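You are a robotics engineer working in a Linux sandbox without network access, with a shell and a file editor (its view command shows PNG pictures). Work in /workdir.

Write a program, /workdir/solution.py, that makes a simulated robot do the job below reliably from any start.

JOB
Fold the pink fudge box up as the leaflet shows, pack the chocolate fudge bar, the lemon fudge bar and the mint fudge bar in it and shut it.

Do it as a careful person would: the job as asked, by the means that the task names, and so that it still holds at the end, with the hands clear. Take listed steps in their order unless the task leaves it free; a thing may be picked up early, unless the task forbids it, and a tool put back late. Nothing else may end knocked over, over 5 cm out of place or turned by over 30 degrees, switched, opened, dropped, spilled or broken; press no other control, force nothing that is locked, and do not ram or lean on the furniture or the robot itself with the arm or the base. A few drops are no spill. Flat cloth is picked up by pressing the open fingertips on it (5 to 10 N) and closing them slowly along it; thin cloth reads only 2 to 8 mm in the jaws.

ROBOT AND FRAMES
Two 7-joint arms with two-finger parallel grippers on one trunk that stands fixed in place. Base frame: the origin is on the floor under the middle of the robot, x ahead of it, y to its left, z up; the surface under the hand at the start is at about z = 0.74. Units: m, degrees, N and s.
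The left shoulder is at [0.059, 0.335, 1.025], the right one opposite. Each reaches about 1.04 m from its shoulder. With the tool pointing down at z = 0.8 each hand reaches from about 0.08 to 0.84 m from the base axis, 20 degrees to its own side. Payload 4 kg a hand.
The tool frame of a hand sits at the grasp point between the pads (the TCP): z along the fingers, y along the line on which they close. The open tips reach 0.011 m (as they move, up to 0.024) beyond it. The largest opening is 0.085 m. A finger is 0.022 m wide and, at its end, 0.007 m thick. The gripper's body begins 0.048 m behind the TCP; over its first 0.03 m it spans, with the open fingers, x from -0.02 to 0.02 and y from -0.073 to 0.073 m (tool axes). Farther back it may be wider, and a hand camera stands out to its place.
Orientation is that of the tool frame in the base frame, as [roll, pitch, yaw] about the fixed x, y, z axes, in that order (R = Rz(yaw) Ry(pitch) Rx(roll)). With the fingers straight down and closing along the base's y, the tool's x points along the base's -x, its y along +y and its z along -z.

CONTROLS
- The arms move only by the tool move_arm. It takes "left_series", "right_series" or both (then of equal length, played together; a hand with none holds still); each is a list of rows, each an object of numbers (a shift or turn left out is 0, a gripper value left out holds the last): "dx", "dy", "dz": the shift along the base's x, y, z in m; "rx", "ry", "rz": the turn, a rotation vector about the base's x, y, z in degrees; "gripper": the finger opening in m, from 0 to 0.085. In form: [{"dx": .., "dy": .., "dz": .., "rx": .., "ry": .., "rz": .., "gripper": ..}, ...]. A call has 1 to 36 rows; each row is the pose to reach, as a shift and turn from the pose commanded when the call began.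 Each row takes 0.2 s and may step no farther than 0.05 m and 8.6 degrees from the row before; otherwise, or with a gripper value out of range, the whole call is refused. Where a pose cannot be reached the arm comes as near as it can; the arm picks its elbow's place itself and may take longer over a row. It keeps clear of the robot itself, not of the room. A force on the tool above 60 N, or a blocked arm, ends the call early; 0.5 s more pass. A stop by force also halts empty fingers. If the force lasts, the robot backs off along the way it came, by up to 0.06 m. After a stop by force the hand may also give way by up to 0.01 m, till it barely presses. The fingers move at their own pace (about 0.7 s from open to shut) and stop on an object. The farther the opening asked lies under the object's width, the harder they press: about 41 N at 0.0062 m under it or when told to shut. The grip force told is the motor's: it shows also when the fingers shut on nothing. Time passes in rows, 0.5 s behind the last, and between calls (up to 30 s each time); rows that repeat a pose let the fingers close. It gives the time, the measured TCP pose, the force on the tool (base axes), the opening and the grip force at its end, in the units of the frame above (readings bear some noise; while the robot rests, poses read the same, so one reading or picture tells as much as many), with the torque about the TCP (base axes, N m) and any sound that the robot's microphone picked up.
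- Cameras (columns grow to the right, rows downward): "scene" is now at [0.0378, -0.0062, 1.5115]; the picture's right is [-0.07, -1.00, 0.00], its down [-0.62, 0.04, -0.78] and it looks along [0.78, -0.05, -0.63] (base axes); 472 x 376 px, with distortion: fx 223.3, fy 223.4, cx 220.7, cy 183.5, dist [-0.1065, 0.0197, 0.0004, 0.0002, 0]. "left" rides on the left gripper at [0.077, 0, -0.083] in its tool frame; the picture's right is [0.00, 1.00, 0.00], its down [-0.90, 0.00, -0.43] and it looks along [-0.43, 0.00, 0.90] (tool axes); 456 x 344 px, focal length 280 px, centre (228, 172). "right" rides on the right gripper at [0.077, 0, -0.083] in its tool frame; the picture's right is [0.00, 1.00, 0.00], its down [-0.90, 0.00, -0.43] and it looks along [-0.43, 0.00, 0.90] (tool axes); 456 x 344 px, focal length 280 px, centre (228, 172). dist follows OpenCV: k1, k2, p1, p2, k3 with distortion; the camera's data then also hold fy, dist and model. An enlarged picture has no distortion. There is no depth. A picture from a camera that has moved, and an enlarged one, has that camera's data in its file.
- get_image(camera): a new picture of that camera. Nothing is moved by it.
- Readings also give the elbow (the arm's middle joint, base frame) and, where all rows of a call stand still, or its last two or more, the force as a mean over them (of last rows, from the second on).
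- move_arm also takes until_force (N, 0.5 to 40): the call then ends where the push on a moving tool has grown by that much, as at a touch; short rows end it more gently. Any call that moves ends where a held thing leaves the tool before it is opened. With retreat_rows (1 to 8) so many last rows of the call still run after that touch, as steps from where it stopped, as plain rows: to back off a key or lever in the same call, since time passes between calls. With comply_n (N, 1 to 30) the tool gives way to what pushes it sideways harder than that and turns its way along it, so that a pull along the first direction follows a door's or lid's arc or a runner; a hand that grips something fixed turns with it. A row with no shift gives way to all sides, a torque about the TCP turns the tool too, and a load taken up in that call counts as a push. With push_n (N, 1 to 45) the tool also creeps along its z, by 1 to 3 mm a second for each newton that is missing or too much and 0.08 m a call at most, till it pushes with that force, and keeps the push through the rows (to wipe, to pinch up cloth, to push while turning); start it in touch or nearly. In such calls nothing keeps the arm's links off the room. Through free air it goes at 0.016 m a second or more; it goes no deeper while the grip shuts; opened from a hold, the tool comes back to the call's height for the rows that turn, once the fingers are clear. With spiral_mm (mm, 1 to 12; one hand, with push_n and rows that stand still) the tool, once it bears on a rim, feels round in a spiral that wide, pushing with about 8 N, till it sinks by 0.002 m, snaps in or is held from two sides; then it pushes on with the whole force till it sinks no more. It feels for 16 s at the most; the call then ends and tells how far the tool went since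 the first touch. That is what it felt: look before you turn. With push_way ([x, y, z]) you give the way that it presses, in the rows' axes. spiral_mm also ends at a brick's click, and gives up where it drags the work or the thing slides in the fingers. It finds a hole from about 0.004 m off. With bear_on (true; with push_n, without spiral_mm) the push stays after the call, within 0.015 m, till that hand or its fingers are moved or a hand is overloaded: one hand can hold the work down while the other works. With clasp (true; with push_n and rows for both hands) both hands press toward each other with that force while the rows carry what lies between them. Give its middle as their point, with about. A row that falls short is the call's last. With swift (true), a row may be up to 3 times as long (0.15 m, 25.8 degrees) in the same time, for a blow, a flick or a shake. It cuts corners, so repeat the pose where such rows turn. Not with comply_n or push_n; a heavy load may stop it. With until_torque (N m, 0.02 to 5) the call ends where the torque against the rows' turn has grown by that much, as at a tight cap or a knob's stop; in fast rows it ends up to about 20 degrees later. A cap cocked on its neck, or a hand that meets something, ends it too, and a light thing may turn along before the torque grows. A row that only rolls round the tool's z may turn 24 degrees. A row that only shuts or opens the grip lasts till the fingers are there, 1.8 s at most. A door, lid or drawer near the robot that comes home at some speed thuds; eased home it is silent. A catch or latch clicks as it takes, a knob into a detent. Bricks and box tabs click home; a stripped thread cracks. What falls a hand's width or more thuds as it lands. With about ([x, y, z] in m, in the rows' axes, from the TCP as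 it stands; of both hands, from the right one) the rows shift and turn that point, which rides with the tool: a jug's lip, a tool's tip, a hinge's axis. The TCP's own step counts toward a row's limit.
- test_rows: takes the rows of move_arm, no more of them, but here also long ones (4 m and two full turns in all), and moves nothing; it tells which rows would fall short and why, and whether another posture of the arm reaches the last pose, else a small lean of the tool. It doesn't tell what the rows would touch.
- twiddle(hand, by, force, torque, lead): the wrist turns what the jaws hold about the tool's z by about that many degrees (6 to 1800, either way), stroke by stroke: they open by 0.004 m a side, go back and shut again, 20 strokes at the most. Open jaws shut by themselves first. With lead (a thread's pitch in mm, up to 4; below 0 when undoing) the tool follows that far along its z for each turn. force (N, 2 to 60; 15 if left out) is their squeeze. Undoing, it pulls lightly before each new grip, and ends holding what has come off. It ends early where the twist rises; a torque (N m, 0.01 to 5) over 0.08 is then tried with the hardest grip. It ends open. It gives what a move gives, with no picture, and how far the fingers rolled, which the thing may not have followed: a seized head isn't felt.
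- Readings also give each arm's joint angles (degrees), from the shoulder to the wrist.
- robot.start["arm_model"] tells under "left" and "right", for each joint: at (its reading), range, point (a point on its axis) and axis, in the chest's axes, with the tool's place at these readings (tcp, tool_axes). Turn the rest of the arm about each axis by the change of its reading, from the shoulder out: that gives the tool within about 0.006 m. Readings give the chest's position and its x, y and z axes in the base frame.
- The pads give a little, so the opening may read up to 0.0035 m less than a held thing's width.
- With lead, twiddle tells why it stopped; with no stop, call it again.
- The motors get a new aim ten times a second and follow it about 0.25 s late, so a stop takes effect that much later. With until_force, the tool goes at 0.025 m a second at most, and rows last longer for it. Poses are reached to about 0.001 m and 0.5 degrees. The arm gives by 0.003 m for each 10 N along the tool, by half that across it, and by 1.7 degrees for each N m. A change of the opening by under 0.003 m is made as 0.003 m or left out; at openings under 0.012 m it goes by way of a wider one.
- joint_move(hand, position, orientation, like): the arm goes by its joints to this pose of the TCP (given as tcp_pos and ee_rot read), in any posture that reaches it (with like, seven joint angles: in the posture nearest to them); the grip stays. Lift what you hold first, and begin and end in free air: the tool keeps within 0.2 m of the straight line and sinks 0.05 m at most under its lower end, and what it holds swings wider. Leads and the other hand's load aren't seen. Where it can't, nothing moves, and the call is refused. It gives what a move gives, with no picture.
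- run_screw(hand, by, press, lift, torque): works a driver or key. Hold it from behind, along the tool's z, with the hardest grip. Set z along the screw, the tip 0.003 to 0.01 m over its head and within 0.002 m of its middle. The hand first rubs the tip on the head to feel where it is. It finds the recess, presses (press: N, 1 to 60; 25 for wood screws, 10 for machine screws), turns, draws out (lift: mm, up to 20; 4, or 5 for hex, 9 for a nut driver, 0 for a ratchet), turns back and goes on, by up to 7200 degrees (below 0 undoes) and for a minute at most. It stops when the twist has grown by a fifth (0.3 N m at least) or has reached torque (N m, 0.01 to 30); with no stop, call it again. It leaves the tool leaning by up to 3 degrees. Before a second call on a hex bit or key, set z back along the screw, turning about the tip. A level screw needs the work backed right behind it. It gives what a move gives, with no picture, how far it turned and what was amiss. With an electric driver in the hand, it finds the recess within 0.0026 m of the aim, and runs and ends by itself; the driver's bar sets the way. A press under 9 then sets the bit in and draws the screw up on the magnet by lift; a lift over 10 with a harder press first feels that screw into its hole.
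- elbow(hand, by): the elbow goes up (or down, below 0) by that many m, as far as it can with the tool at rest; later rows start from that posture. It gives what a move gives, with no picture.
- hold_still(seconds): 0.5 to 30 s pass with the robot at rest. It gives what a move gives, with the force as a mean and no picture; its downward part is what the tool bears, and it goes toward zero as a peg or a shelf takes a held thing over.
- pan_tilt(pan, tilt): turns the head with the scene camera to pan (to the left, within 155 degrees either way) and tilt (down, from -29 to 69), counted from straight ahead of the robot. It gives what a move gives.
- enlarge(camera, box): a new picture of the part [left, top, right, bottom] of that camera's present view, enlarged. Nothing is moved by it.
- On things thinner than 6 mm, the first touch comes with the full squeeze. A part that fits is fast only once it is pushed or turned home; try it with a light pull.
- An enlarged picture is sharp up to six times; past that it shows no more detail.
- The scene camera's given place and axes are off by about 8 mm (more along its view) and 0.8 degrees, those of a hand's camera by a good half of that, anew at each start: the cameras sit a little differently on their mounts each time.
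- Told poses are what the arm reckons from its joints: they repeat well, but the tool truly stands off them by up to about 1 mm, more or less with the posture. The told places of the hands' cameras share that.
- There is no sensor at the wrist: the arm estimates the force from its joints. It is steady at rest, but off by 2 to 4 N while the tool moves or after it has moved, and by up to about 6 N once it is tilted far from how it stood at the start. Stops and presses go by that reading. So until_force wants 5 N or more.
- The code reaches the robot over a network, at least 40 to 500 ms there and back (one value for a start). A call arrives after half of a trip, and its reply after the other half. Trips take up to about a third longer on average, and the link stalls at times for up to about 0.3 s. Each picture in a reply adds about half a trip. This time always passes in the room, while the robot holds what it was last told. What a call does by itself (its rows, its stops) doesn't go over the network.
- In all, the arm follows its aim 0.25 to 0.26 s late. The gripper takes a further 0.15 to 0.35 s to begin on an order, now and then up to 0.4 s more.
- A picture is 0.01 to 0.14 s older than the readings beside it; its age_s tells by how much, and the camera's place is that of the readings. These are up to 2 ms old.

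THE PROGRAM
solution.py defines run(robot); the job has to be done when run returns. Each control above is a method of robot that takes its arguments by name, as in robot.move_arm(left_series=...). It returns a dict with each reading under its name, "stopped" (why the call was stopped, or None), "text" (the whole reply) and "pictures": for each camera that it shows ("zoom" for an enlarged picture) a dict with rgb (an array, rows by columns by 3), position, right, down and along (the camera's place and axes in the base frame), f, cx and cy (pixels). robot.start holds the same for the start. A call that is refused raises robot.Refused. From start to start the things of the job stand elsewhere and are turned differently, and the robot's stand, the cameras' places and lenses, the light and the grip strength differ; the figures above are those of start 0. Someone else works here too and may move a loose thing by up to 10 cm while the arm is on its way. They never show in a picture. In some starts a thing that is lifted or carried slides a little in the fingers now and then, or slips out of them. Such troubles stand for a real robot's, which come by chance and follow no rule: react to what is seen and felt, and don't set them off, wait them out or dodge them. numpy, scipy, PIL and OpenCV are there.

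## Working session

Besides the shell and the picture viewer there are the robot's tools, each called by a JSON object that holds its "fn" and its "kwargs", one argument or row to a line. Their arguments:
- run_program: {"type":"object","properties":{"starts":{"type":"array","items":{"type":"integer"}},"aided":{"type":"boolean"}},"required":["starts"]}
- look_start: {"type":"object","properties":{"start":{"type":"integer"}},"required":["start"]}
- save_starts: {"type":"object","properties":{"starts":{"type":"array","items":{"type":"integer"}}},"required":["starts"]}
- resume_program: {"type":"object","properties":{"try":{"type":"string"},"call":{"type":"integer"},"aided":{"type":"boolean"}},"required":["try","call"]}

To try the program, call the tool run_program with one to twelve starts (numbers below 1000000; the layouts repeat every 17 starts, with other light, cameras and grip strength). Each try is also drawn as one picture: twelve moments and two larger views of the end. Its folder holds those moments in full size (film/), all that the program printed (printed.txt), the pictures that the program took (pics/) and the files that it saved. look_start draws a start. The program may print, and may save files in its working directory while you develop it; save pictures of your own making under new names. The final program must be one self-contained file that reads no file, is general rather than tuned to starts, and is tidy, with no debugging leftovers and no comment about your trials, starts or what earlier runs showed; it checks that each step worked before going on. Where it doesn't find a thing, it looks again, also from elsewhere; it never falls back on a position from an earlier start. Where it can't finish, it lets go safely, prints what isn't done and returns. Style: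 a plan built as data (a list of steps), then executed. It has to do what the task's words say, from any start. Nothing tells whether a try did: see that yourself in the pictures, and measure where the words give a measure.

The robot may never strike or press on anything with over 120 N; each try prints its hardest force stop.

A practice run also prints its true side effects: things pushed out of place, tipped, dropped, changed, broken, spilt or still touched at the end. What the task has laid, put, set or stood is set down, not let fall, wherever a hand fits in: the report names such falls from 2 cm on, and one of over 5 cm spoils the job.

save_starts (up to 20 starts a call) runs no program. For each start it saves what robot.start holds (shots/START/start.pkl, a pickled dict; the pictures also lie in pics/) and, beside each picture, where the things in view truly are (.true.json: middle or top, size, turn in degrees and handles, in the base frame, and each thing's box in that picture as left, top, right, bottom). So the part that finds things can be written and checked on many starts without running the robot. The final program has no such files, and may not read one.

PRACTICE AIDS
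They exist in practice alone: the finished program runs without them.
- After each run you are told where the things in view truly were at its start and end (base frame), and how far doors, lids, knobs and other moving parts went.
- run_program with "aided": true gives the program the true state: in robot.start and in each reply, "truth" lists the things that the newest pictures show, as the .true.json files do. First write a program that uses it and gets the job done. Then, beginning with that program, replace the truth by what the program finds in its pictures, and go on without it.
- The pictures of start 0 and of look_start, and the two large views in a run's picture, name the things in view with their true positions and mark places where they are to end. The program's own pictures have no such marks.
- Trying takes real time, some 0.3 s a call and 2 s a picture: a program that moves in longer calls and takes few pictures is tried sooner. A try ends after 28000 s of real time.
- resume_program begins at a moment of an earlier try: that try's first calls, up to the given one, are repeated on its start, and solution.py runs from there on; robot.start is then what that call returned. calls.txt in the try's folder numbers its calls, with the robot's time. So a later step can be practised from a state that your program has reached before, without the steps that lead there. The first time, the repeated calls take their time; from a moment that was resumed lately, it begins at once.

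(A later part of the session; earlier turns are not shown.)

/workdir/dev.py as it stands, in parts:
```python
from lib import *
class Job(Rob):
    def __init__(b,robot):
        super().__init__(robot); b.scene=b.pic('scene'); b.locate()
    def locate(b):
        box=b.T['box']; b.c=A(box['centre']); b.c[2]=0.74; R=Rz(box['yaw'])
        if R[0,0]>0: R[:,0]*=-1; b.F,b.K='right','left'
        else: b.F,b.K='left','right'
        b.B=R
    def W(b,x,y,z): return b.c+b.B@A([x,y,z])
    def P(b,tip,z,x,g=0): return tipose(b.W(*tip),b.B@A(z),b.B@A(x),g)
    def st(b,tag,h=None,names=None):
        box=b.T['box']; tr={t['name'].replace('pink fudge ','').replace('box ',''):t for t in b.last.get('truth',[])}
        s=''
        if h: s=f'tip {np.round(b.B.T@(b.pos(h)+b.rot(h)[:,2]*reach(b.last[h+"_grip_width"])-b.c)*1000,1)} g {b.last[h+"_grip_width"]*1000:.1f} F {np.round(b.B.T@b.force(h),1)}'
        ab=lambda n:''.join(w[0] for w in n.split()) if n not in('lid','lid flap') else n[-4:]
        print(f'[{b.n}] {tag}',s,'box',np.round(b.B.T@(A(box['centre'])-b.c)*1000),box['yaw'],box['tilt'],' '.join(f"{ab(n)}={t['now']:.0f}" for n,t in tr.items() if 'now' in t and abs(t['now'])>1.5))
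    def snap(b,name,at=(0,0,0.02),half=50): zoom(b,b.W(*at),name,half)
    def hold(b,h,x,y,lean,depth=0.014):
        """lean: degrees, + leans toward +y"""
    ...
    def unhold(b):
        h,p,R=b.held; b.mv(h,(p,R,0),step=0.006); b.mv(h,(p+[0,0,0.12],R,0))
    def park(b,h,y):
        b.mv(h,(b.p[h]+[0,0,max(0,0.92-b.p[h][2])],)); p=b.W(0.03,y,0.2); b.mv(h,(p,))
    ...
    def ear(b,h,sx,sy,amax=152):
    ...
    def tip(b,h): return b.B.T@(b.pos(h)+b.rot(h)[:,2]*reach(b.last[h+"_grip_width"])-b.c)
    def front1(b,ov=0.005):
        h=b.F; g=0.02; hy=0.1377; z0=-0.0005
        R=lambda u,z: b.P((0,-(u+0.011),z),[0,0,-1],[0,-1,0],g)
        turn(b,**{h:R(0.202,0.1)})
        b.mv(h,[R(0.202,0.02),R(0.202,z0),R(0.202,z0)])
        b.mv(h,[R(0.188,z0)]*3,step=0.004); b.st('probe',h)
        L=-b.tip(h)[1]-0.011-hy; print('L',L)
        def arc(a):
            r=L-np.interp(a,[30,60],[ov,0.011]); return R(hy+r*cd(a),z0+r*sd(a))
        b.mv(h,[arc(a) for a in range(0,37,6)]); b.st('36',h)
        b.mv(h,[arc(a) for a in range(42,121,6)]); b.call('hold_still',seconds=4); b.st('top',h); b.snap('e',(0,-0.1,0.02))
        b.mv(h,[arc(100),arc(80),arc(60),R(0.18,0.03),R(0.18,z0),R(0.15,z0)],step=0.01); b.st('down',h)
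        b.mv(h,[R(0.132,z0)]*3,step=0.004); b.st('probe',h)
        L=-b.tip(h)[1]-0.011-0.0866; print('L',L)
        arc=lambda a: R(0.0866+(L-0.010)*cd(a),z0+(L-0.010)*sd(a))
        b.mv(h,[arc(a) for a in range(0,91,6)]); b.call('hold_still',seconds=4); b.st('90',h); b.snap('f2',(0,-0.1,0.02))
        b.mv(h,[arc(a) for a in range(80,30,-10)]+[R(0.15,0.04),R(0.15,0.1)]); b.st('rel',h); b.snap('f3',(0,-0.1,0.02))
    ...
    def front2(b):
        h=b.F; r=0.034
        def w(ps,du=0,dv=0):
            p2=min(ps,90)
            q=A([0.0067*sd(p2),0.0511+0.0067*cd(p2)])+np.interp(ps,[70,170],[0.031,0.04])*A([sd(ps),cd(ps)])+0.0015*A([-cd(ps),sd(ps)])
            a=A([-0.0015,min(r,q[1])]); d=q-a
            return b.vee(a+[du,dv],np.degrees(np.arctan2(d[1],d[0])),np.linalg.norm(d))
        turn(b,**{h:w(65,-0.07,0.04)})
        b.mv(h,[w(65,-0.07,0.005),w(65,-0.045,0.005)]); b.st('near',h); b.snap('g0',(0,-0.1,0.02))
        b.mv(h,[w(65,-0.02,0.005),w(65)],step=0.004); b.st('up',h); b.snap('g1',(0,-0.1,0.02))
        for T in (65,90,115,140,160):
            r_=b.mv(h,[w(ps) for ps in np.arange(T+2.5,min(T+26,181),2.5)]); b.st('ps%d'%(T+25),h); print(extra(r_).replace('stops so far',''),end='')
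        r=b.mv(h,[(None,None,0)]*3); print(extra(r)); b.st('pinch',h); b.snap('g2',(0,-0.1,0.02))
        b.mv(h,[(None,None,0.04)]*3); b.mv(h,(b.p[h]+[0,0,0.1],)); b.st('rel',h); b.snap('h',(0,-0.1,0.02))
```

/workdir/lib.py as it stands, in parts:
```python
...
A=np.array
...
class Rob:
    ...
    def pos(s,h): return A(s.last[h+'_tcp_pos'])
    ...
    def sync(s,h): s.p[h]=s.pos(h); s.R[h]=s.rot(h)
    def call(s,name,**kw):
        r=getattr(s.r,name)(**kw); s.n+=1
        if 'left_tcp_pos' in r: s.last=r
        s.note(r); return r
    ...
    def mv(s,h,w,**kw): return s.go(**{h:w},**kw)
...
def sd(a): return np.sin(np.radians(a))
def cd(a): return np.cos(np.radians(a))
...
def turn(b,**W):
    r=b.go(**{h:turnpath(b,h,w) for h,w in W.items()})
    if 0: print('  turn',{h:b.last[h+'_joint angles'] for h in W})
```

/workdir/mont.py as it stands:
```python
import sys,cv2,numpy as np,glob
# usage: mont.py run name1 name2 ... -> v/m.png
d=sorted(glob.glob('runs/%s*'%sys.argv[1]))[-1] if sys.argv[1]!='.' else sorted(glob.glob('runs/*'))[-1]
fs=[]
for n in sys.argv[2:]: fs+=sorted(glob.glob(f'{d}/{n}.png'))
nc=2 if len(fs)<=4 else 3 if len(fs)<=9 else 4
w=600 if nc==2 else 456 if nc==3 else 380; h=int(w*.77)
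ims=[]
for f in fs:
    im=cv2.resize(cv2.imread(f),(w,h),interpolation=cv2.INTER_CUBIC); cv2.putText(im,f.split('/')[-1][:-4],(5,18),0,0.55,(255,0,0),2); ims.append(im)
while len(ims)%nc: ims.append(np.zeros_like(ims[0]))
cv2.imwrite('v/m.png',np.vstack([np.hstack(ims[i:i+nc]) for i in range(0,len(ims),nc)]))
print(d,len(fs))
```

View /workdir/v/leaf.png

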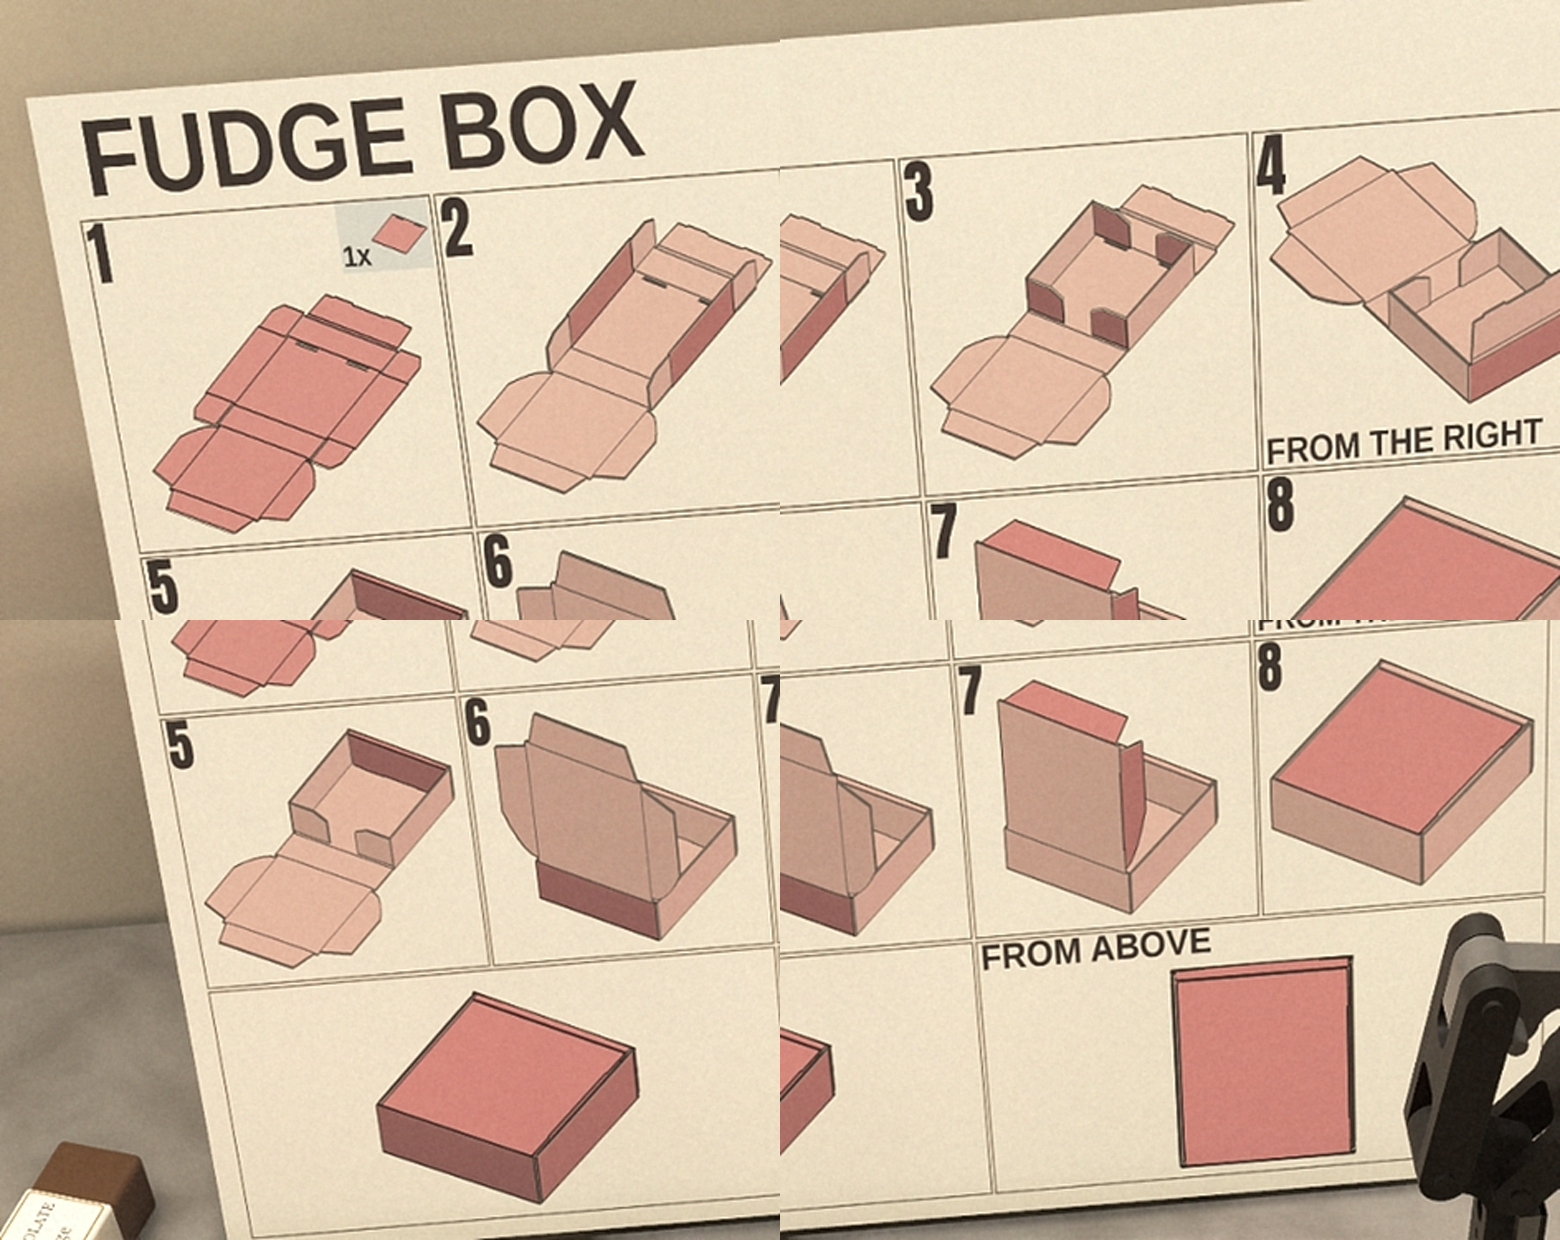

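```bash
cd /workdir && python3 mont.py 028 'film/08*' 'film/09*' 'film/10*' 'film/11*'
```

```text
runs/028_start16 4
```

View /workdir/v/m.png

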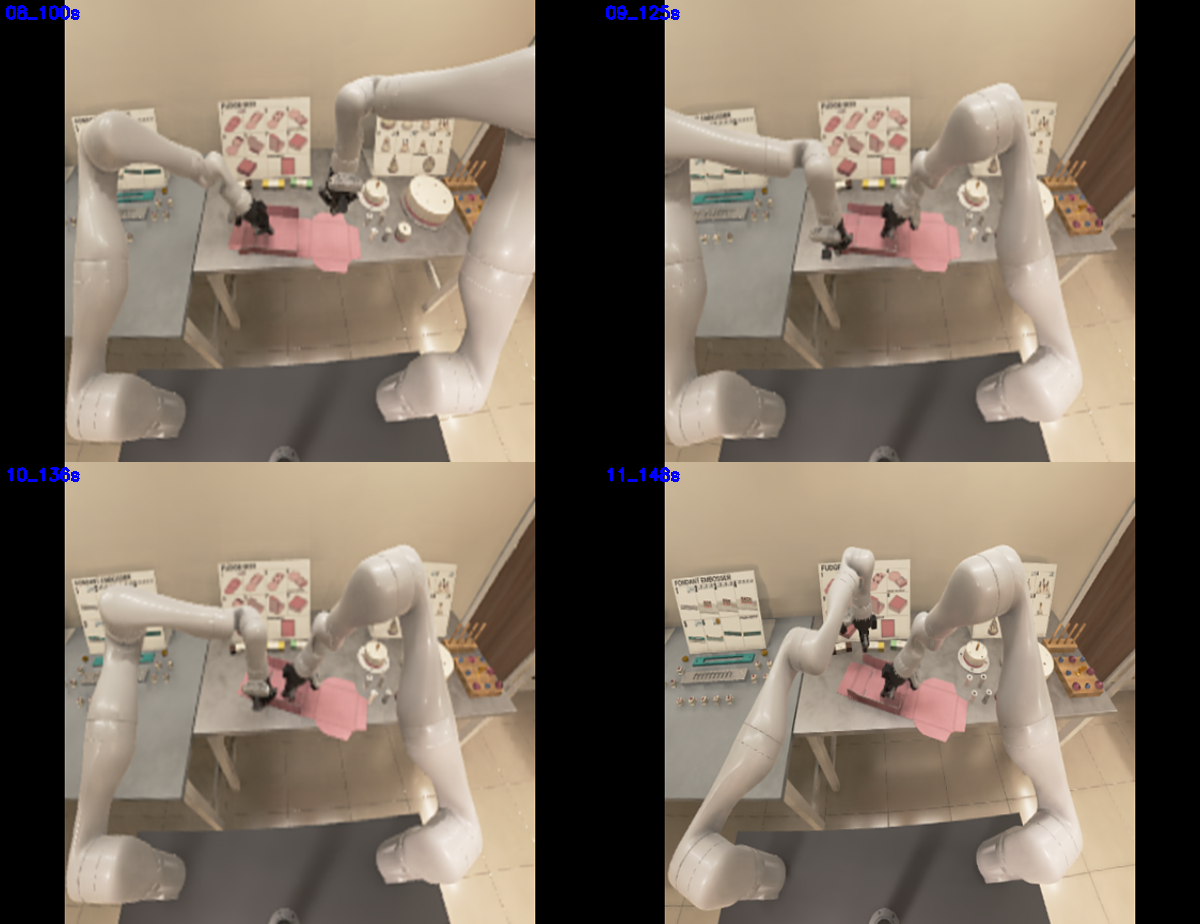

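```bash
cd /workdir
python3 - <<'E'
s=open('dev.py').read()
s=s.replace("h,p,R=b.held; b.mv(h,(p,R,0),step=0.006); b.mv(h,(p+[0,0,0.12],R,0))",
"h,p,R=b.held; b.mv(h,(b.p[h]+[0,0,0.03],),step=0.006); q=b.p[h]+[0,0,0.1]; b.mv(h,[(q,)]*3); print('resync',b.pos(h)-b.p[h]); b.sync(h)")
open('dev.py','w').write(s)
E
cat > solution.py <<'E'
import sys
sys.path.insert(0,'/workdir')
from dev import *
def run(robot):
    b=Job(robot)
    b.held=(b.F,0,0)
    b.unhold(); b.park(b.F,-0.2); b.locate()
    b.hold(b.K,0,0.02,25)
    b.ear(b.F,1,-1); b.ear(b.F,-1,-1); b.park(b.F,-0.2); b.snap('d'); b.locate()
    b.front1(); b.front2(); b.unhold(); b.st('end')
E
```

```text
(no output)
```

{"fn": "resume_program", "kwargs": {
  "try": "runs/028_start16",
  "call": 28,
  "aided": true
}}

```text
start 16: the program ran to its end; ended at 235 s after 50 calls; force stops 0; side effects: none; picture: runs/029_start16/film.png
truly, at the start (base frame, m): pink fudge box middle [0.571, -0.003, 0.741], turned 173.0 degrees; chocolate fudge bar middle [0.808, 0.163, 0.753], turned -80.0 degrees; pink fudge box inside top [0.571, -0.005, 0.743], turned 173.0 degrees; lemon fudge bar middle [0.806, 0.007, 0.753], turned -93.0 degrees; mint fudge bar middle [0.805, -0.129, 0.753], turned -101.0 degrees; pink fudge box inner wall middle [0.593, 0.165, 0.741], turned to -0.0 degrees (shut 90.0, open 0.0); pink fudge box wall top middle [0.589, 0.137, 0.741], turned to -0.0 degrees (shut 90.0, open 0.0); pink fudge box right front ear middle [0.479, 0.123, 0.741], turned to -0.0 degrees (shut 90.0, open 0.0); pink fudge box front wall middle [0.586, 0.109, 0.741], turned to -0.0 degrees (shut 90.0, open 0.0); letter o tile middle [0.678, 0.493, 0.753], turned -81.0 degrees; pink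 fudge box right lid wing middle [0.446, -0.211, 0.741], turned to 0.0 degrees (shut 90.0, open 0.0); pink fudge box right back ear middle [0.451, -0.1, 0.741], turned to 0.0 degrees (shut 90.0, open 0.0); pink fudge box left front ear middle [0.692, 0.095, 0.741], turned to -0.0 degrees (shut 90.0, open 0.0); pink fudge box lid middle [0.543, -0.22, 0.741], turned to 0.0 degrees (shut 90.0, open 0.0); letter t tile middle [0.743, 0.493, 0.753], turned -81.0 degrees; pink fudge box back wall middle [0.557, -0.114, 0.741], turned to -0.0 degrees (shut 90.0, open 0.0)
truly, at the end (base frame, m): pink fudge box middle [0.574, -0.004, 0.741], turned 172.0 degrees; chocolate fudge bar middle [0.808, 0.163, 0.753], turned -80.0 degrees; pink fudge box inside top [0.574, -0.005, 0.743], turned 172.0 degrees; lemon fudge bar middle [0.806, 0.007, 0.753], turned -93.0 degrees; mint fudge bar middle [0.805, -0.129, 0.753], turned -101.0 degrees; pink fudge box inner wall middle [0.587, 0.093, 0.8], turned to 71.5 degrees (shut 90.0, open 0.0); pink fudge box wall top middle [0.59, 0.114, 0.785], turned to 29.4 degrees (shut 90.0, open 0.0); pink fudge box front wall middle [0.588, 0.098, 0.762], turned to 51.6 degrees (shut 90.0, open 0.0); pink fudge box left front ear middle [0.638, 0.073, 0.768], turned to 87.7 degrees (shut 90.0, open 0.0); pink fudge box right front ear middle [0.532, 0.087, 0.769], turned to 88.2 degrees (shut 90.0, open 0.0); pink fudge box right back ear middle [0.509, -0.079, 0.768], turned to 90.4 degrees (shut 90.0, open 0.0); pink fudge box left back ear middle [0.616, -0.097, 0.768], turned to 83.5 degrees (shut 90.0, open 0.0); pink fudge box right side middle [0.492, 0.008, 0.767], turned to 87.0 degrees (shut 90.0, open 0.0); pink fudge box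 left side middle [0.656, -0.015, 0.767], turned to 87.1 degrees (shut 90.0, open 0.0); pink fudge box back wall middle [0.559, -0.115, 0.741], turned to 0.0 degrees (shut 90.0, open 0.0); pink fudge box lid middle [0.544, -0.221, 0.741], turned to -0.0 degrees (shut 90.0, open 0.0)
truly, parts that move: pink fudge box inner wall turns from 90 (shut) to 0 (open) degrees: -0 at the start, -0 to 122.6 on the way, 71.5 at the end; pink fudge box wall top turns from 90 (shut) to 0 (open) degrees: -0 at the start, -0 to 58 on the way, 29.4 at the end; pink fudge box right front ear turns from 90 (shut) to 0 (open) degrees: -0 at the start, -27.9 to 152.4 on the way, 88.2 at the end; pink fudge box front wall turns from 90 (shut) to 0 (open) degrees: -0 at the start, -0 to 90.6 on the way, 51.6 at the end; pink fudge box right lid wing turns from 90 (shut) to 0 (open) degrees: 0 at the start, 0 to 0.1 on the way, 0.1 at the end; pink fudge box right back ear turns from 90 (shut) to 0 (open) degrees: 0 at the start, -27.9 to 153.8 on the way, 90.4 at the end; pink fudge box left front ear turns from 90 (shut) to 0 (open) degrees: -0 at the start, -27.9 to 148.7 on the way, 87.7 at the end; pink fudge box lid turns from 90 (shut) to 0 (open) degrees: 0 at the start, -0.3 to 0 on the way, -0 at the end
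be=90 lbe=84 lfe=88 ls=81 rs=82 rfe=90
[22] probe tip [  -1.4 -204.5    0.6] g 19.9 F [ 0.9 -9.7  5.5] box [0. 0. 1.] 172.0 0 rbe=90 lbe=84 ls=81 rs=82 rfe=90 lfe=88
L 0.05584573656195524
[23] 36 tip [  -1.  -198.9   28.1] g 19.9 F [ -1.  -12.4   0.7] box [-1. -0.  1.] 172.0 0 iw=12 wt=12 rbe=90 lbe=84 ls=81 rs=82 fw=4 rfe=90 lfe=88
[25] top tip [  -0.6 -127.8   37.3] g 19.9 F [-0.8 -4.6  1.1] box [-1. -0.  1.] 172.0 0 iw=116 wt=15 fw=8 rbe=90 lfe=88 rfe=90 lbe=84 ls=81 rs=82
[27] down tip [  -1.2 -162.6    0.3] g 19.9 F [-2.1 -5.9  3.2] box [-1. -0.  1.] 172.0 0 iw=81 wt=7 rbe=90 lbe=84 ls=81 rs=82 lfe=88 rfe=90
[28] probe tip [  -1.1 -156.6    0.8] g 19.9 F [  1.8 -17.7   6.9] box [-1. -0.  1.] 172.0 0 iw=88 wt=8 rbe=90 lbe=84 ls=81 rs=82 lfe=88 rfe=90
L 0.05904246392847724
[30] 90 tip [ -0.3 -98.2  47.1] g 19.5 F [ 0.9 -4.5  0.8] box [-1. -0.  1.] 172.0 0 wt=5 iw=66 fw=90 rfe=90 lfe=91 rbe=90 lbe=84 ls=81 rs=82
[32] rel tip [  -0.1 -161.5   99.1] g 19.9 F [-1.1 -0.8 -0.6] box [-1. -0.  1.] 172.0 0 iw=66 rbe=90 lbe=84 wt=5 ls=81 rs=82 fw=50 rfe=90 lfe=88
[35] near tip [  -0.4 -115.7   57.5] g 48.8 F [-1.2 -2.2 -1.2] box [-1. -0.  1.] 172.0 0 wt=5 iw=70 fw=57 rbe=90 lbe=84 rfe=90 lfe=88 ls=81 rs=82
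[37] up tip [ -0.6 -71.4  53.3] g 49.1 F [-2.2 -2.3  1.3] box [-1. -0.  1.] 172.0 0 wt=6 iw=72 fw=87 rfe=90 lfe=89 rbe=90 lbe=84 ls=81 rs=82
[39] ps90 tip [ -0.6 -67.7  44.4] g 46.4 F [-1.6 -1.7  0.4] box [-2. -0.  1.] 172.0 0 wt=9 iw=92 fw=88 rfe=90 lfe=89 rbe=90 lbe=84 ls=81 rs=82
[40] ps115 tip [ -0.5 -67.2  40.4] g 42.1 F [-0.6 -3.2  5.4] box [-2. -0.  1.] 172.0 0 iw=103 wt=11 fw=91 rfe=91 lfe=91 rbe=90 lbe=84 ls=81 rs=82
[41] ps140 tip [ -1.1 -70.5  33. ] g 35.5 F [ 2.4 -2.5 13.9] box [-2. -0.  1.] 172.0 0 iw=113 wt=17 fw=90 rfe=90 lfe=90 rbe=90 lbe=84 ls=83 rs=83
[42] ps165 tip [ -1.7 -75.8  26.1] g 25.7 F [ 2.1 -2.1 18. ] box [-2. -0.  1.] 172.0 0 wt=30 iw=118 fw=90 rfe=90 lfe=90 rbe=90 lbe=84 ls=86 rs=86
[43] ps185 tip [ -1.8 -82.   18.1] g 12.1 F [-0.5 -2.1  8.8] box [-2. -0.  1.] 172.0 0 iw=123 wt=52 fw=90 rfe=90 lfe=90 rbe=90 lbe=84 ls=87 rs=87

[44] pinch tip [ -1.6 -83.4  17.2] g 9.4 F [-0.4 -3.3  8.6] box [-2. -0.  1.] 172.0 0 iw=122 wt=58 fw=90 rfe=90 lfe=90 rbe=90 lbe=84 ls=88 rs=88
[47] rel tip [ -0.1 -83.6 113.7] g 40.2 F [ 0.5 -2.2  0.1] box [-2. -0.  1.] 172.0 0 rbe=90 iw=72 lbe=84 ls=87 rs=87 wt=29 fw=52 rfe=88 lfe=88
resync [-0.0008 -0.0002 -0.0209]
[50] end  box [1. 2. 1.] 172.0 0 iw=72 wt=29 fw=52 lfe=88 rfe=88 rbe=90 lbe=84 rs=87 ls=87
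```

```bash
cd /workdir && grep -n "" runs/029_start16/calls.txt | sed -n '44,52p'; cat runs/029_start16/printed.txt | head -12; python3 - <<'E'
s=open('dev.py').read()
a=s.index("    def front1"); e=s.index("    def vee")
s=s[:a]+'''    def front1(b,ov=0.0045):
        h=b.F; g=0.02; hy=0.0866; z0=-0.0005
        R=lambda u,z: b.P((0,-(u+0.011),z),[0,0,-1],[0,-1,0],g)
        turn(b,**{h:R(0.202,0.1)})
        b.mv(h,[R(0.202,0.02),R(0.202,z0),R(0.202,z0)])
        b.mv(h,[R(0.189,z0)]*3,step=0.004); b.st('probe',h)
        L=-b.tip(h)[1]-0.011-hy; print('L',L)
        def arc(a):
            r=L-np.interp(a,[60,90],[ov,0.02]); return R(hy+r*cd(a),z0+r*sd(a))
        for T in (0,15,30,45): b.mv(h,[arc(a) for a in range(T,T+16,3)]); b.st(T+15,h)
        b.mv(h,[arc(a) for a in range(60,91,5)]); b.st('90',h)
        arc2=lambda a: R(hy+0.002*cd(a)-0.034*sd(a),0.0526+0.034*cd(a)+0.002*sd(a))
        b.mv(h,[arc2(a) for a in range(0,46,5)]); b.st('45',h)
        b.mv(h,[arc2(a) for a in range(45,101,5)]); b.call('hold_still',seconds=4); b.st('top',h); b.snap('e',(0,-0.1,0.02))
        b.mv(h,[arc2(a) for a in range(90,-1,-15)]+[R(0.13,0.085),R(0.14,0.13)]); b.st('rel',h); b.snap('f3',(0,-0.1,0.02))
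'''+s[e:]
open('dev.py','w').write(s)
E
cat > solution.py <<'E'
import sys
sys.path.insert(0,'/workdir')
from dev import *
def run(robot):
    b=Job(robot); b.held=(b.K,0,0)
    b.front1(); b.front2(); b.unhold(); b.st('end')
E
```

```text
44:44 158.1 s move_arm
45:45 159.1 s move_arm
46:46 160.5 s move_arm
47:47 160.7 s enlarge
48:48 168.8 s move_arm
49:49 170.2 s move_arm
50:50 172.0 s move_arm
51:51 174.1 s move_arm
52:52 177.5 s move_arm
resync [-0.0037  0.002  -0.0205]
[11] ear tip [ 49.3 -53.4  18.6] g 0.0 F [-1.6 -1.   0.1] box [-2. -1.  1.] 172.0 0 rfe=152 rs=83 rbe=90 lbe=84 ls=82 lfe=-12
[12] rel tip [  46.7 -109.4   90.6] g 0.0 F [-0.8 -1.3 -0.6] box [-2. -1.  1.] 172.0 0 rbe=90 lbe=84 rfe=90 ls=82 rs=82 lfe=-12
[15] ear tip [-50.1 -53.3  18.5] g 0.0 F [-0.6 -1.8  0.4] box [-1. -1.  1.] 172.0 0 lfe=149 ls=81 rbe=90 lbe=84 rs=82 rfe=90
[16] rel tip [ -47.  -108.3   89.4] g 0.0 F [-0.8 -2.9  0.7] box [-1. -1.  1.] 172.0 0 rbe=90 lbe=84 lfe=88 ls=81 rs=82 rfe=90
[22] probe tip [  -1.4 -204.5    0.6] g 19.9 F [ 0.9 -9.7  5.5] box [0. 0. 1.] 172.0 0 rbe=90 lbe=84 ls=81 rs=82 rfe=90 lfe=88
L 0.05584573656195524
[23] 36 tip [  -1.  -198.9   28.1] g 19.9 F [ -1.  -12.4   0.7] box [-1. -0.  1.] 172.0 0 iw=12 wt=12 rbe=90 lbe=84 ls=81 rs=82 fw=4 rfe=90 lfe=88
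[25] top tip [  -0.6 -127.8   37.3] g 19.9 F [-0.8 -4.6  1.1] box [-1. -0.  1.] 172.0 0 iw=116 wt=15 fw=8 rbe=90 lfe=88 rfe=90 lbe=84 ls=81 rs=82
[27] down tip [  -1.2 -162.6    0.3] g 19.9 F [-2.1 -5.9  3.2] box [-1. -0.  1.] 172.0 0 iw=81 wt=7 rbe=90 lbe=84 ls=81 rs=82 lfe=88 rfe=90
[28] probe tip [  -1.1 -156.6    0.8] g 19.9 F [  1.8 -17.7   6.9] box [-1. -0.  1.] 172.0 0 iw=88 wt=8 rbe=90 lbe=84 ls=81 rs=82 lfe=88 rfe=90
L 0.05904246392847724
```

{"fn": "resume_program", "kwargs": {
  "try": "runs/029_start16",
  "call": 47,
  "aided": true
}}

```text
start 16: the program ran to its end; ended at 231 s after 32 calls; force stops 0; side effects: none; picture: runs/030_start16/film.png
truly, at the start (base frame, m): pink fudge box middle [0.571, -0.003, 0.741], turned 173.0 degrees; chocolate fudge bar middle [0.808, 0.163, 0.753], turned -80.0 degrees; pink fudge box inside top [0.571, -0.005, 0.743], turned 173.0 degrees; lemon fudge bar middle [0.806, 0.007, 0.753], turned -93.0 degrees; mint fudge bar middle [0.805, -0.129, 0.753], turned -101.0 degrees; pink fudge box inner wall middle [0.593, 0.165, 0.741], turned to -0.0 degrees (shut 90.0, open 0.0); pink fudge box wall top middle [0.589, 0.137, 0.741], turned to -0.0 degrees (shut 90.0, open 0.0); pink fudge box right front ear middle [0.479, 0.123, 0.741], turned to -0.0 degrees (shut 90.0, open 0.0); pink fudge box front wall middle [0.586, 0.109, 0.741], turned to -0.0 degrees (shut 90.0, open 0.0); letter o tile middle [0.678, 0.493, 0.753], turned -81.0 degrees; pink fudge box right lid wing middle [0.446, -0.211, 0.741], turned to 0.0 degrees (shut 90.0, open 0.0); pink fudge box right back ear middle [0.451, -0.1, 0.741], turned to 0.0 degrees (shut 90.0, open 0.0); pink fudge box left front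 ear middle [0.692, 0.095, 0.741], turned to -0.0 degrees (shut 90.0, open 0.0); pink fudge box lid middle [0.543, -0.22, 0.741], turned to 0.0 degrees (shut 90.0, open 0.0); letter t tile middle [0.743, 0.493, 0.753], turned -81.0 degrees; pink fudge box back wall middle [0.557, -0.114, 0.741], turned to -0.0 degrees (shut 90.0, open 0.0)
truly, at the end (base frame, m): pink fudge box middle [0.573, -0.003, 0.741], turned 172.0 degrees; chocolate fudge bar middle [0.808, 0.163, 0.753], turned -80.0 degrees; pink fudge box inside top [0.573, -0.005, 0.743], turned 172.0 degrees; lemon fudge bar middle [0.806, 0.007, 0.753], turned -93.0 degrees; mint fudge bar middle [0.805, -0.129, 0.753], turned -101.0 degrees; pink fudge box left front ear middle [0.641, 0.073, 0.771], turned to 87.7 degrees (shut 90.0, open 0.0); pink fudge box right front ear middle [0.529, 0.087, 0.771], turned to 89.4 degrees (shut 90.0, open 0.0); pink fudge box right back ear middle [0.506, -0.078, 0.771], turned to 90.4 degrees (shut 90.0, open 0.0); pink fudge box left back ear middle [0.619, -0.097, 0.771], turned to 83.5 degrees (shut 90.0, open 0.0); pink fudge box front wall middle [0.588, 0.108, 0.743], turned to 3.3 degrees (shut 90.0, open 0.0); pink fudge box right side middle [0.489, 0.008, 0.767], turned to 82.3 degrees (shut 90.0, open 0.0); pink fudge box wall top middle [0.592, 0.136, 0.745], turned to -1.4 degrees (shut 90.0, open 0.0); pink fudge box left side middle [0.658, -0.015, 0.767], turned to 80.6 degrees (shut 90.0, open 0.0); pink fudge box inner wall middle [0.596, 0.165, 0.745], turned to -1.3 degrees (shut 90.0, open 0.0); pink fudge box back wall middle [0.558, -0.115, 0.741], turned to -0.0 degrees (shut 90.0, open 0.0); pink fudge box lid middle [0.544, -0.221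, 0.741], turned to -0.0 degrees (shut 90.0, open 0.0)
truly, parts that move: pink fudge box inner wall turns from 90 (shut) to 0 (open) degrees: -0 at the start, -1.4 to 12.2 on the way, -1.3 at the end; pink fudge box wall top turns from 90 (shut) to 0 (open) degrees: -0 at the start, -1.6 to 13.4 on the way, -1.4 at the end; pink fudge box right front ear turns from 90 (shut) to 0 (open) degrees: -0 at the start, -12.2 to 152.4 on the way, 89.4 at the end; pink fudge box front wall turns from 90 (shut) to 0 (open) degrees: -0 at the start, -0 to 16 on the way, 3.3 at the end; pink fudge box right lid wing turns from 90 (shut) to 0 (open) degrees: 0 at the start, 0 to 0.1 on the way, 0.1 at the end; pink fudge box right back ear turns from 90 (shut) to 0 (open) degrees: 0 at the start, 0 to 90.6 on the way, 90.4 at the end; pink fudge box left front ear turns from 90 (shut) to 0 (open) degrees: -0 at the start, -12.2 to 148.7 on the way, 87.7 at the end; pink fudge box lid turns from 90 (shut) to 0 (open) degrees: 0 at the start, -0.3 to 0 on the way, -0 at the end
19.9 F [-1.1 -7.1  2.3] box [0. 0. 1.] 172.0 0 rbe=90 lbe=84 ls=81 rs=82 rfe=90 lfe=88
L 0.10679229160213301
[5] 15 tip [  -0.3 -201.1   26. ] g 19.9 F [-1.4 -8.2  0.6] box [-1. -0.  1.] 172.0 0 iw=6 wt=7 rbe=90 lbe=84 ls=81 rs=82 fw=8 rfe=90 lfe=88
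[6] 30 tip [  -0.1 -189.9   50.8] g 19.9 F [-1.1 -7.1  1.2] box [-1. -0.  1.] 172.0 0 iw=12 wt=13 rbe=90 lbe=84 ls=81 rs=82 fw=16 lfe=88 rfe=90
[7] 45 tip [  -0.7 -169.2   72.2] g 19.9 F [-0.2 -1.1 -0.8] box [-1. -0.  1.] 172.0 0 rbe=90 lbe=84 ls=81 rs=82 wt=-2 fw=3 lfe=88 rfe=90
[8] 60 tip [  -0.4 -148.7   88.7] g 19.9 F [ 0.2 -1.8 -0.4] box [-1. -0.  1.] 172.0 0 rbe=90 lbe=84 ls=81 rs=82 wt=-2 fw=3 lfe=88 rfe=90
[9] 90 tip [ -0.5 -97.5  86.6] g 19.9 F [-0.8 -2.7  0.4] box [-1. -0.  1.] 172.0 0 rbe=90 lbe=84 ls=81 rs=82 lfe=88 rfe=90 fw=3 wt=-2
[10] 45 tip [  0.  -74.8  78.2] g 19.9 F [-1.1 -2.2  0.3] box [-1. -0.  1.] 172.0 0 rbe=90 lbe=84 rfe=90 ls=81 rs=82 lfe=88 fw=3 wt=-2
[12] top tip [ -0.2 -63.5  49.4] g 19.9 F [-0.5 -3.   0.4] box [-1. -0.  1.] 172.0 0 rfe=90 lfe=88 rbe=90 lbe=84 fw=3 ls=81 rs=82 wt=-2
[14] rel tip [  -0.2 -151.4  130.6] g 19.9 F [-0.5 -2.  -0.4] box [-1. -0.  1.] 172.0 0 rbe=90 lbe=84 ls=81 rs=82 rfe=90 lfe=88 fw=3
[17] near tip [  -0.  -115.4   58. ] g 48.8 F [-0.8 -0.  -1.3] box [-1. -0.  1.] 172.0 0 fw=3 rbe=90 lbe=84 rfe=90 lfe=88 ls=81 rs=82
[19] up tip [ -0.7 -70.1  53. ] g 48.8 F [-1.7 -1.1 -0.4] box [-1. -0.  1.] 172.0 0 rfe=90 lfe=88 fw=3 rbe=90 lbe=84 ls=81 rs=82
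[21] ps90 tip [ -0.8 -68.1  45. ] g 46.0 F [-0.4 -0.5 -0.8] box [-1. -0.  1.] 172.0 0 rfe=90 lfe=88 fw=3 rbe=90 lbe=84 ls=81 rs=82
[22] ps115 tip [ -1.2 -67.1  37.5] g 40.2 F [-1.3 -0.9 -0.5] box [-1. -0.  1.] 172.0 0 rfe=90 lfe=88 fw=3 rbe=90 lbe=84 ls=81 rs=82
[23] ps140 tip [ -1.1 -71.3  24.5] g 33.9 F [-0.8 -1.1  1.2] box [-1. -0.  1.] 172.0 0 rfe=90 lfe=88 fw=3 rbe=90 lbe=84 ls=81 rs=82
[24] ps165 tip [ -1.1 -77.8  14.9] g 20.7 F [-1.2 -1.2  0.6] box [-1. -0.  1.] 172.0 0 fw=3 rfe=90 lfe=88 rbe=90 lbe=84 ls=81 rs=82
[25] ps185 tip [ -0.6 -83.8  13. ] g 9.4 F [-0.2 -2.   0.1] box [-2. -0.  1.] 172.0 0 fw=3 rfe=90 lfe=88 rbe=90 lbe=84 ls=81 rs=82

[26] pinch tip [ -1.1 -82.8  13.1] g 0.0 F [-0.8 -1.9 -0.2] box [-2. -0.  1.] 172.0 0 fw=3 rfe=89 lfe=88 rbe=90 lbe=84 ls=81 rs=82
[29] rel tip [ -1.  -82.4 113.8] g 40.2 F [-0.8 -1.3  1. ] box [-2. -1.  1.] 172.0 0 rbe=90 lbe=84 ls=81 rs=82 rfe=89 lfe=88 fw=3
resync [-0.0033 -0.0008 -0.0219]
[32] end  box [2. 1. 1.] 172.0 0 lfe=88 rfe=89 rbe=90 lbe=84 fw=3 rs=82 ls=81
```

```bash
cd /workdir && python3 - <<'E'
s=open('dev.py').read()
s=s.replace("for T in (0,15,30,45): b.mv(h,[arc(a) for a in range(T,T+16,3)]); b.st(T+15,h)",
"for T,U in ((0,21),(21,30),(30,39),(39,48),(48,60)): b.mv(h,[arc(a) for a in range(T,U+1,3)]); b.st(U,h)\n        if b.T['front wall']['now']<20: raise SystemExit")
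s=s.replace("if 'now' in t and abs(t['now'])>1.5))","if 'now' in t and abs(t['now'])>1.5 and (not b.only or ab(n) in b.only)))")
s=s.replace("class Job(Rob):\n","class Job(Rob):\n    only=None\n")
open('dev.py','w').write(s)
E
cat > solution.py <<'E'
import sys
sys.path.insert(0,'/workdir')
from dev import *
def run(robot):
    b=Job(robot); b.held=(b.K,0,0); b.only=('fw','wt','iw','rs','ls')
    b.front1(0.007); b.front2(); b.unhold(); b.st('end')
E
```

```text
(no output)
```

{"fn": "resume_program", "kwargs": {
  "try": "runs/029_start16",
  "call": 47,
  "aided": true
}}

```text
start 16: the program ran to its end; ended at 182 s after 9 calls; force stops 0; side effects: fudge box is still touched; picture: runs/031_start16/film.png
truly, at the start (base frame, m): pink fudge box middle [0.571, -0.003, 0.741], turned 173.0 degrees; chocolate fudge bar middle [0.808, 0.163, 0.753], turned -80.0 degrees; pink fudge box inside top [0.571, -0.005, 0.743], turned 173.0 degrees; lemon fudge bar middle [0.806, 0.007, 0.753], turned -93.0 degrees; mint fudge bar middle [0.805, -0.129, 0.753], turned -101.0 degrees; pink fudge box inner wall middle [0.593, 0.165, 0.741], turned to -0.0 degrees (shut 90.0, open 0.0); pink fudge box wall top middle [0.589, 0.137, 0.741], turned to -0.0 degrees (shut 90.0, open 0.0); pink fudge box right front ear middle [0.479, 0.123, 0.741], turned to -0.0 degrees (shut 90.0, open 0.0); pink fudge box front wall middle [0.586, 0.109, 0.741], turned to -0.0 degrees (shut 90.0, open 0.0); letter o tile middle [0.678, 0.493, 0.753], turned -81.0 degrees; pink fudge box right lid wing middle [0.446, -0.211, 0.741], turned to 0.0 degrees (shut 90.0, open 0.0); pink fudge box right back ear middle [0.451, -0.1, 0.741], turned to 0.0 degrees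 (shut 90.0, open 0.0); pink fudge box left front ear middle [0.692, 0.095, 0.741], turned to -0.0 degrees (shut 90.0, open 0.0); pink fudge box lid middle [0.543, -0.22, 0.741], turned to 0.0 degrees (shut 90.0, open 0.0); letter t tile middle [0.743, 0.493, 0.753], turned -81.0 degrees; pink fudge box back wall middle [0.557, -0.114, 0.741], turned to -0.0 degrees (shut 90.0, open 0.0)
truly, at the end (base frame, m): pink fudge box middle [0.576, -0.002, 0.741], turned 172.0 degrees; chocolate fudge bar middle [0.808, 0.163, 0.753], turned -80.0 degrees; pink fudge box inside top [0.575, -0.004, 0.743], turned 172.0 degrees; lemon fudge bar middle [0.806, 0.007, 0.753], turned -93.0 degrees; mint fudge bar middle [0.805, -0.129, 0.753], turned -101.0 degrees; pink fudge box right back ear middle [0.508, -0.077, 0.77], turned to 90.5 degrees (shut 90.0, open 0.0); pink fudge box left back ear middle [0.621, -0.095, 0.771], turned to 83.6 degrees (shut 90.0, open 0.0); pink fudge box back wall middle [0.56, -0.113, 0.742], turned to 0.3 degrees (shut 90.0, open 0.0); pink fudge box left side middle [0.661, -0.014, 0.767], turned to 80.6 degrees (shut 90.0, open 0.0); pink fudge box right side middle [0.492, 0.01, 0.767], turned to 82.3 degrees (shut 90.0, open 0.0); pink fudge box wall top middle [0.595, 0.138, 0.742], turned to 4.3 degrees (shut 90.0, open 0.0); pink fudge box inner wall middle [0.599, 0.166, 0.743], turned to -1.6 degrees (shut 90.0, open 0.0); pink fudge box front wall middle [0.591, 0.109, 0.741], turned to -0.0 degrees (shut 90.0, open 0.0); pink fudge box left front ear middle [0.643, 0.074, 0.771], turned to 87.7 degrees (shut 90.0, open 0.0); pink fudge box right front ear middle [0.532, 0.088, 0.771], turned to 89.5 degrees (shut 90.0, open 0.0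); pink fudge box lid middle [0.546, -0.219, 0.742], turned to -0.3 degrees (shut 90.0, open 0.0)
truly, parts that move: pink fudge box inner wall turns from 90 (shut) to 0 (open) degrees: -0 at the start, -1.6 to 14.3 on the way, -1.6 at the end; pink fudge box wall top turns from 90 (shut) to 0 (open) degrees: -0 at the start, -0 to 18.3 on the way, 4.3 at the end; pink fudge box right front ear turns from 90 (shut) to 0 (open) degrees: -0 at the start, -0 to 89.5 on the way, 89.5 at the end; pink fudge box front wall turns from 90 (shut) to 0 (open) degrees: -0 at the start, -0 to 11.8 on the way, -0 at the end; pink fudge box right lid wing turns from 90 (shut) to 0 (open) degrees: 0 at the start, 0 to 0 on the way, 0 at the end; pink fudge box right back ear turns from 90 (shut) to 0 (open) degrees: 0 at the start, 0 to 90.5 on the way, 90.5 at the end; pink fudge box left front ear turns from 90 (shut) to 0 (open) degrees: -0 at the start, -0 to 87.8 on the way, 87.7 at the end; pink fudge box lid turns from 90 (shut) to 0 (open) degrees: 0 at the start, -0.3 to 0 on the way, -0.3 at the end
[4] probe tip [  -0.2 -204.4    0.7] g 19.9 F [-0.5 -7.6  4.3] box [0. 0. 1.] 172.0 0 ls=81 rs=82
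L 0.10682027155513206
[5] 21 tip [  -0.5 -197.    34.8] g 19.9 F [ -1.4 -10.    0.4] box [-1. -0.  1.] 172.0 0 iw=12 wt=12 ls=81 rs=82 fw=7
[6] 30 tip [  -0.2 -189.1   49.2] g 19.9 F [-0.7 -9.1  3. ] box [-1. -0.  1.] 172.0 0 iw=14 wt=18 ls=81 rs=82 fw=12
[7] 39 tip [  -0.2 -175.1   61.6] g 19.9 F [-1.3 -2.4  0.4] box [-1. -0.  1.] 172.0 0 iw=-2 wt=4 ls=81 rs=82
[8] 48 tip [  -0.6 -164.1   73.8] g 19.9 F [-0.5 -2.7  0.1] box [-1. -0.  1.] 172.0 0 ls=81 rs=82 iw=-2 wt=4
[9] 60 tip [  -0.7 -147.4   85.5] g 19.9 F [-0.9 -3.  -0.8] box [-1. -0.  1.] 172.0 0 ls=81 rs=82 wt=4 iw=-2
```

```bash
cd /workdir
python3 - <<'E'
s=open('dev.py').read()
a=s.index("    def front1"); e=s.index("    def vee")
s=s[:a]+'''    def front1(b,ov=0.006):
        h=b.F; g=0.0; hy=0.0866; z0=-0.0005; r=0.088; ex=0.0755
        R=lambda x,u,z: b.P((x+0.011,-u,z),[0,0,-1],[1,0,0],g)
        turn(b,**{h:R(ex+0.012,hy+r,0.1)})
        b.mv(h,[R(ex+0.012,hy+r,0.02),R(ex+0.012,hy+r,z0),R(ex+0.012,hy+r,z0)])
        arc=lambda a,x=ex-ov: R(x,hy+r*cd(a),z0+r*sd(a))
        b.mv(h,[arc(0)]*3,step=0.004); b.st('edge',h)
        for T,U in ((0,21),(21,39),(39,60),(60,93)): b.mv(h,[arc(a) for a in range(T,U+1,3)]); b.st(U,h)
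        if b.T['front wall']['now']<20: raise SystemExit
        b.call('hold_still',seconds=4); b.snap('e',(0,-0.1,0.02))
        b.mv(h,[arc(a) for a in range(90,54,-9)]+[arc(54,ex+0.015),R(ex+0.015,0.15,0.13)]); b.st('rel',h); b.snap('f3',(0,-0.1,0.02))
'''+s[e:]
a=s.index("        turn(b,**{h:w(65,-0.07,0.04)})"); e=s.index("        for T in (65,90")
s=s[:a]+'''        p65,R65,g65=w(65); q65=A([0.0377*sd(65),0.0511+0.0377*cd(65)])
        def lead(th,ps,back=0):
            q=0.0511*A([-cd(th),sd(th)])+0.0377*A([-cd(th+ps),sd(th+ps)])-back*A([1,0]); d=q-q65
            return (p65+b.B@A([0,d[0],d[1]]),R65,g65)
        p,R,g=lead(40,0,0.03); turn(b,**{h:(p+[0,0,0.06],R,g)})
        b.mv(h,[lead(40,0,0.03),lead(40,0,0.005)]); b.st('near',h); b.snap('g0',(0,-0.1,0.02))
        b.mv(h,[lead(t,0,0.004) for t in range(45,91,5)]); b.st('90',h)
        b.mv(h,[lead(90,t,0.004*(1-t/65)) for t in range(0,66,5)]); b.st('up',h); b.snap('g1',(0,-0.1,0.02))
'''+s[e:]
open('dev.py','w').write(s)
E
sed -i 's/front1(0.007)/front1()/' solution.py
```

```text
(no output)
```

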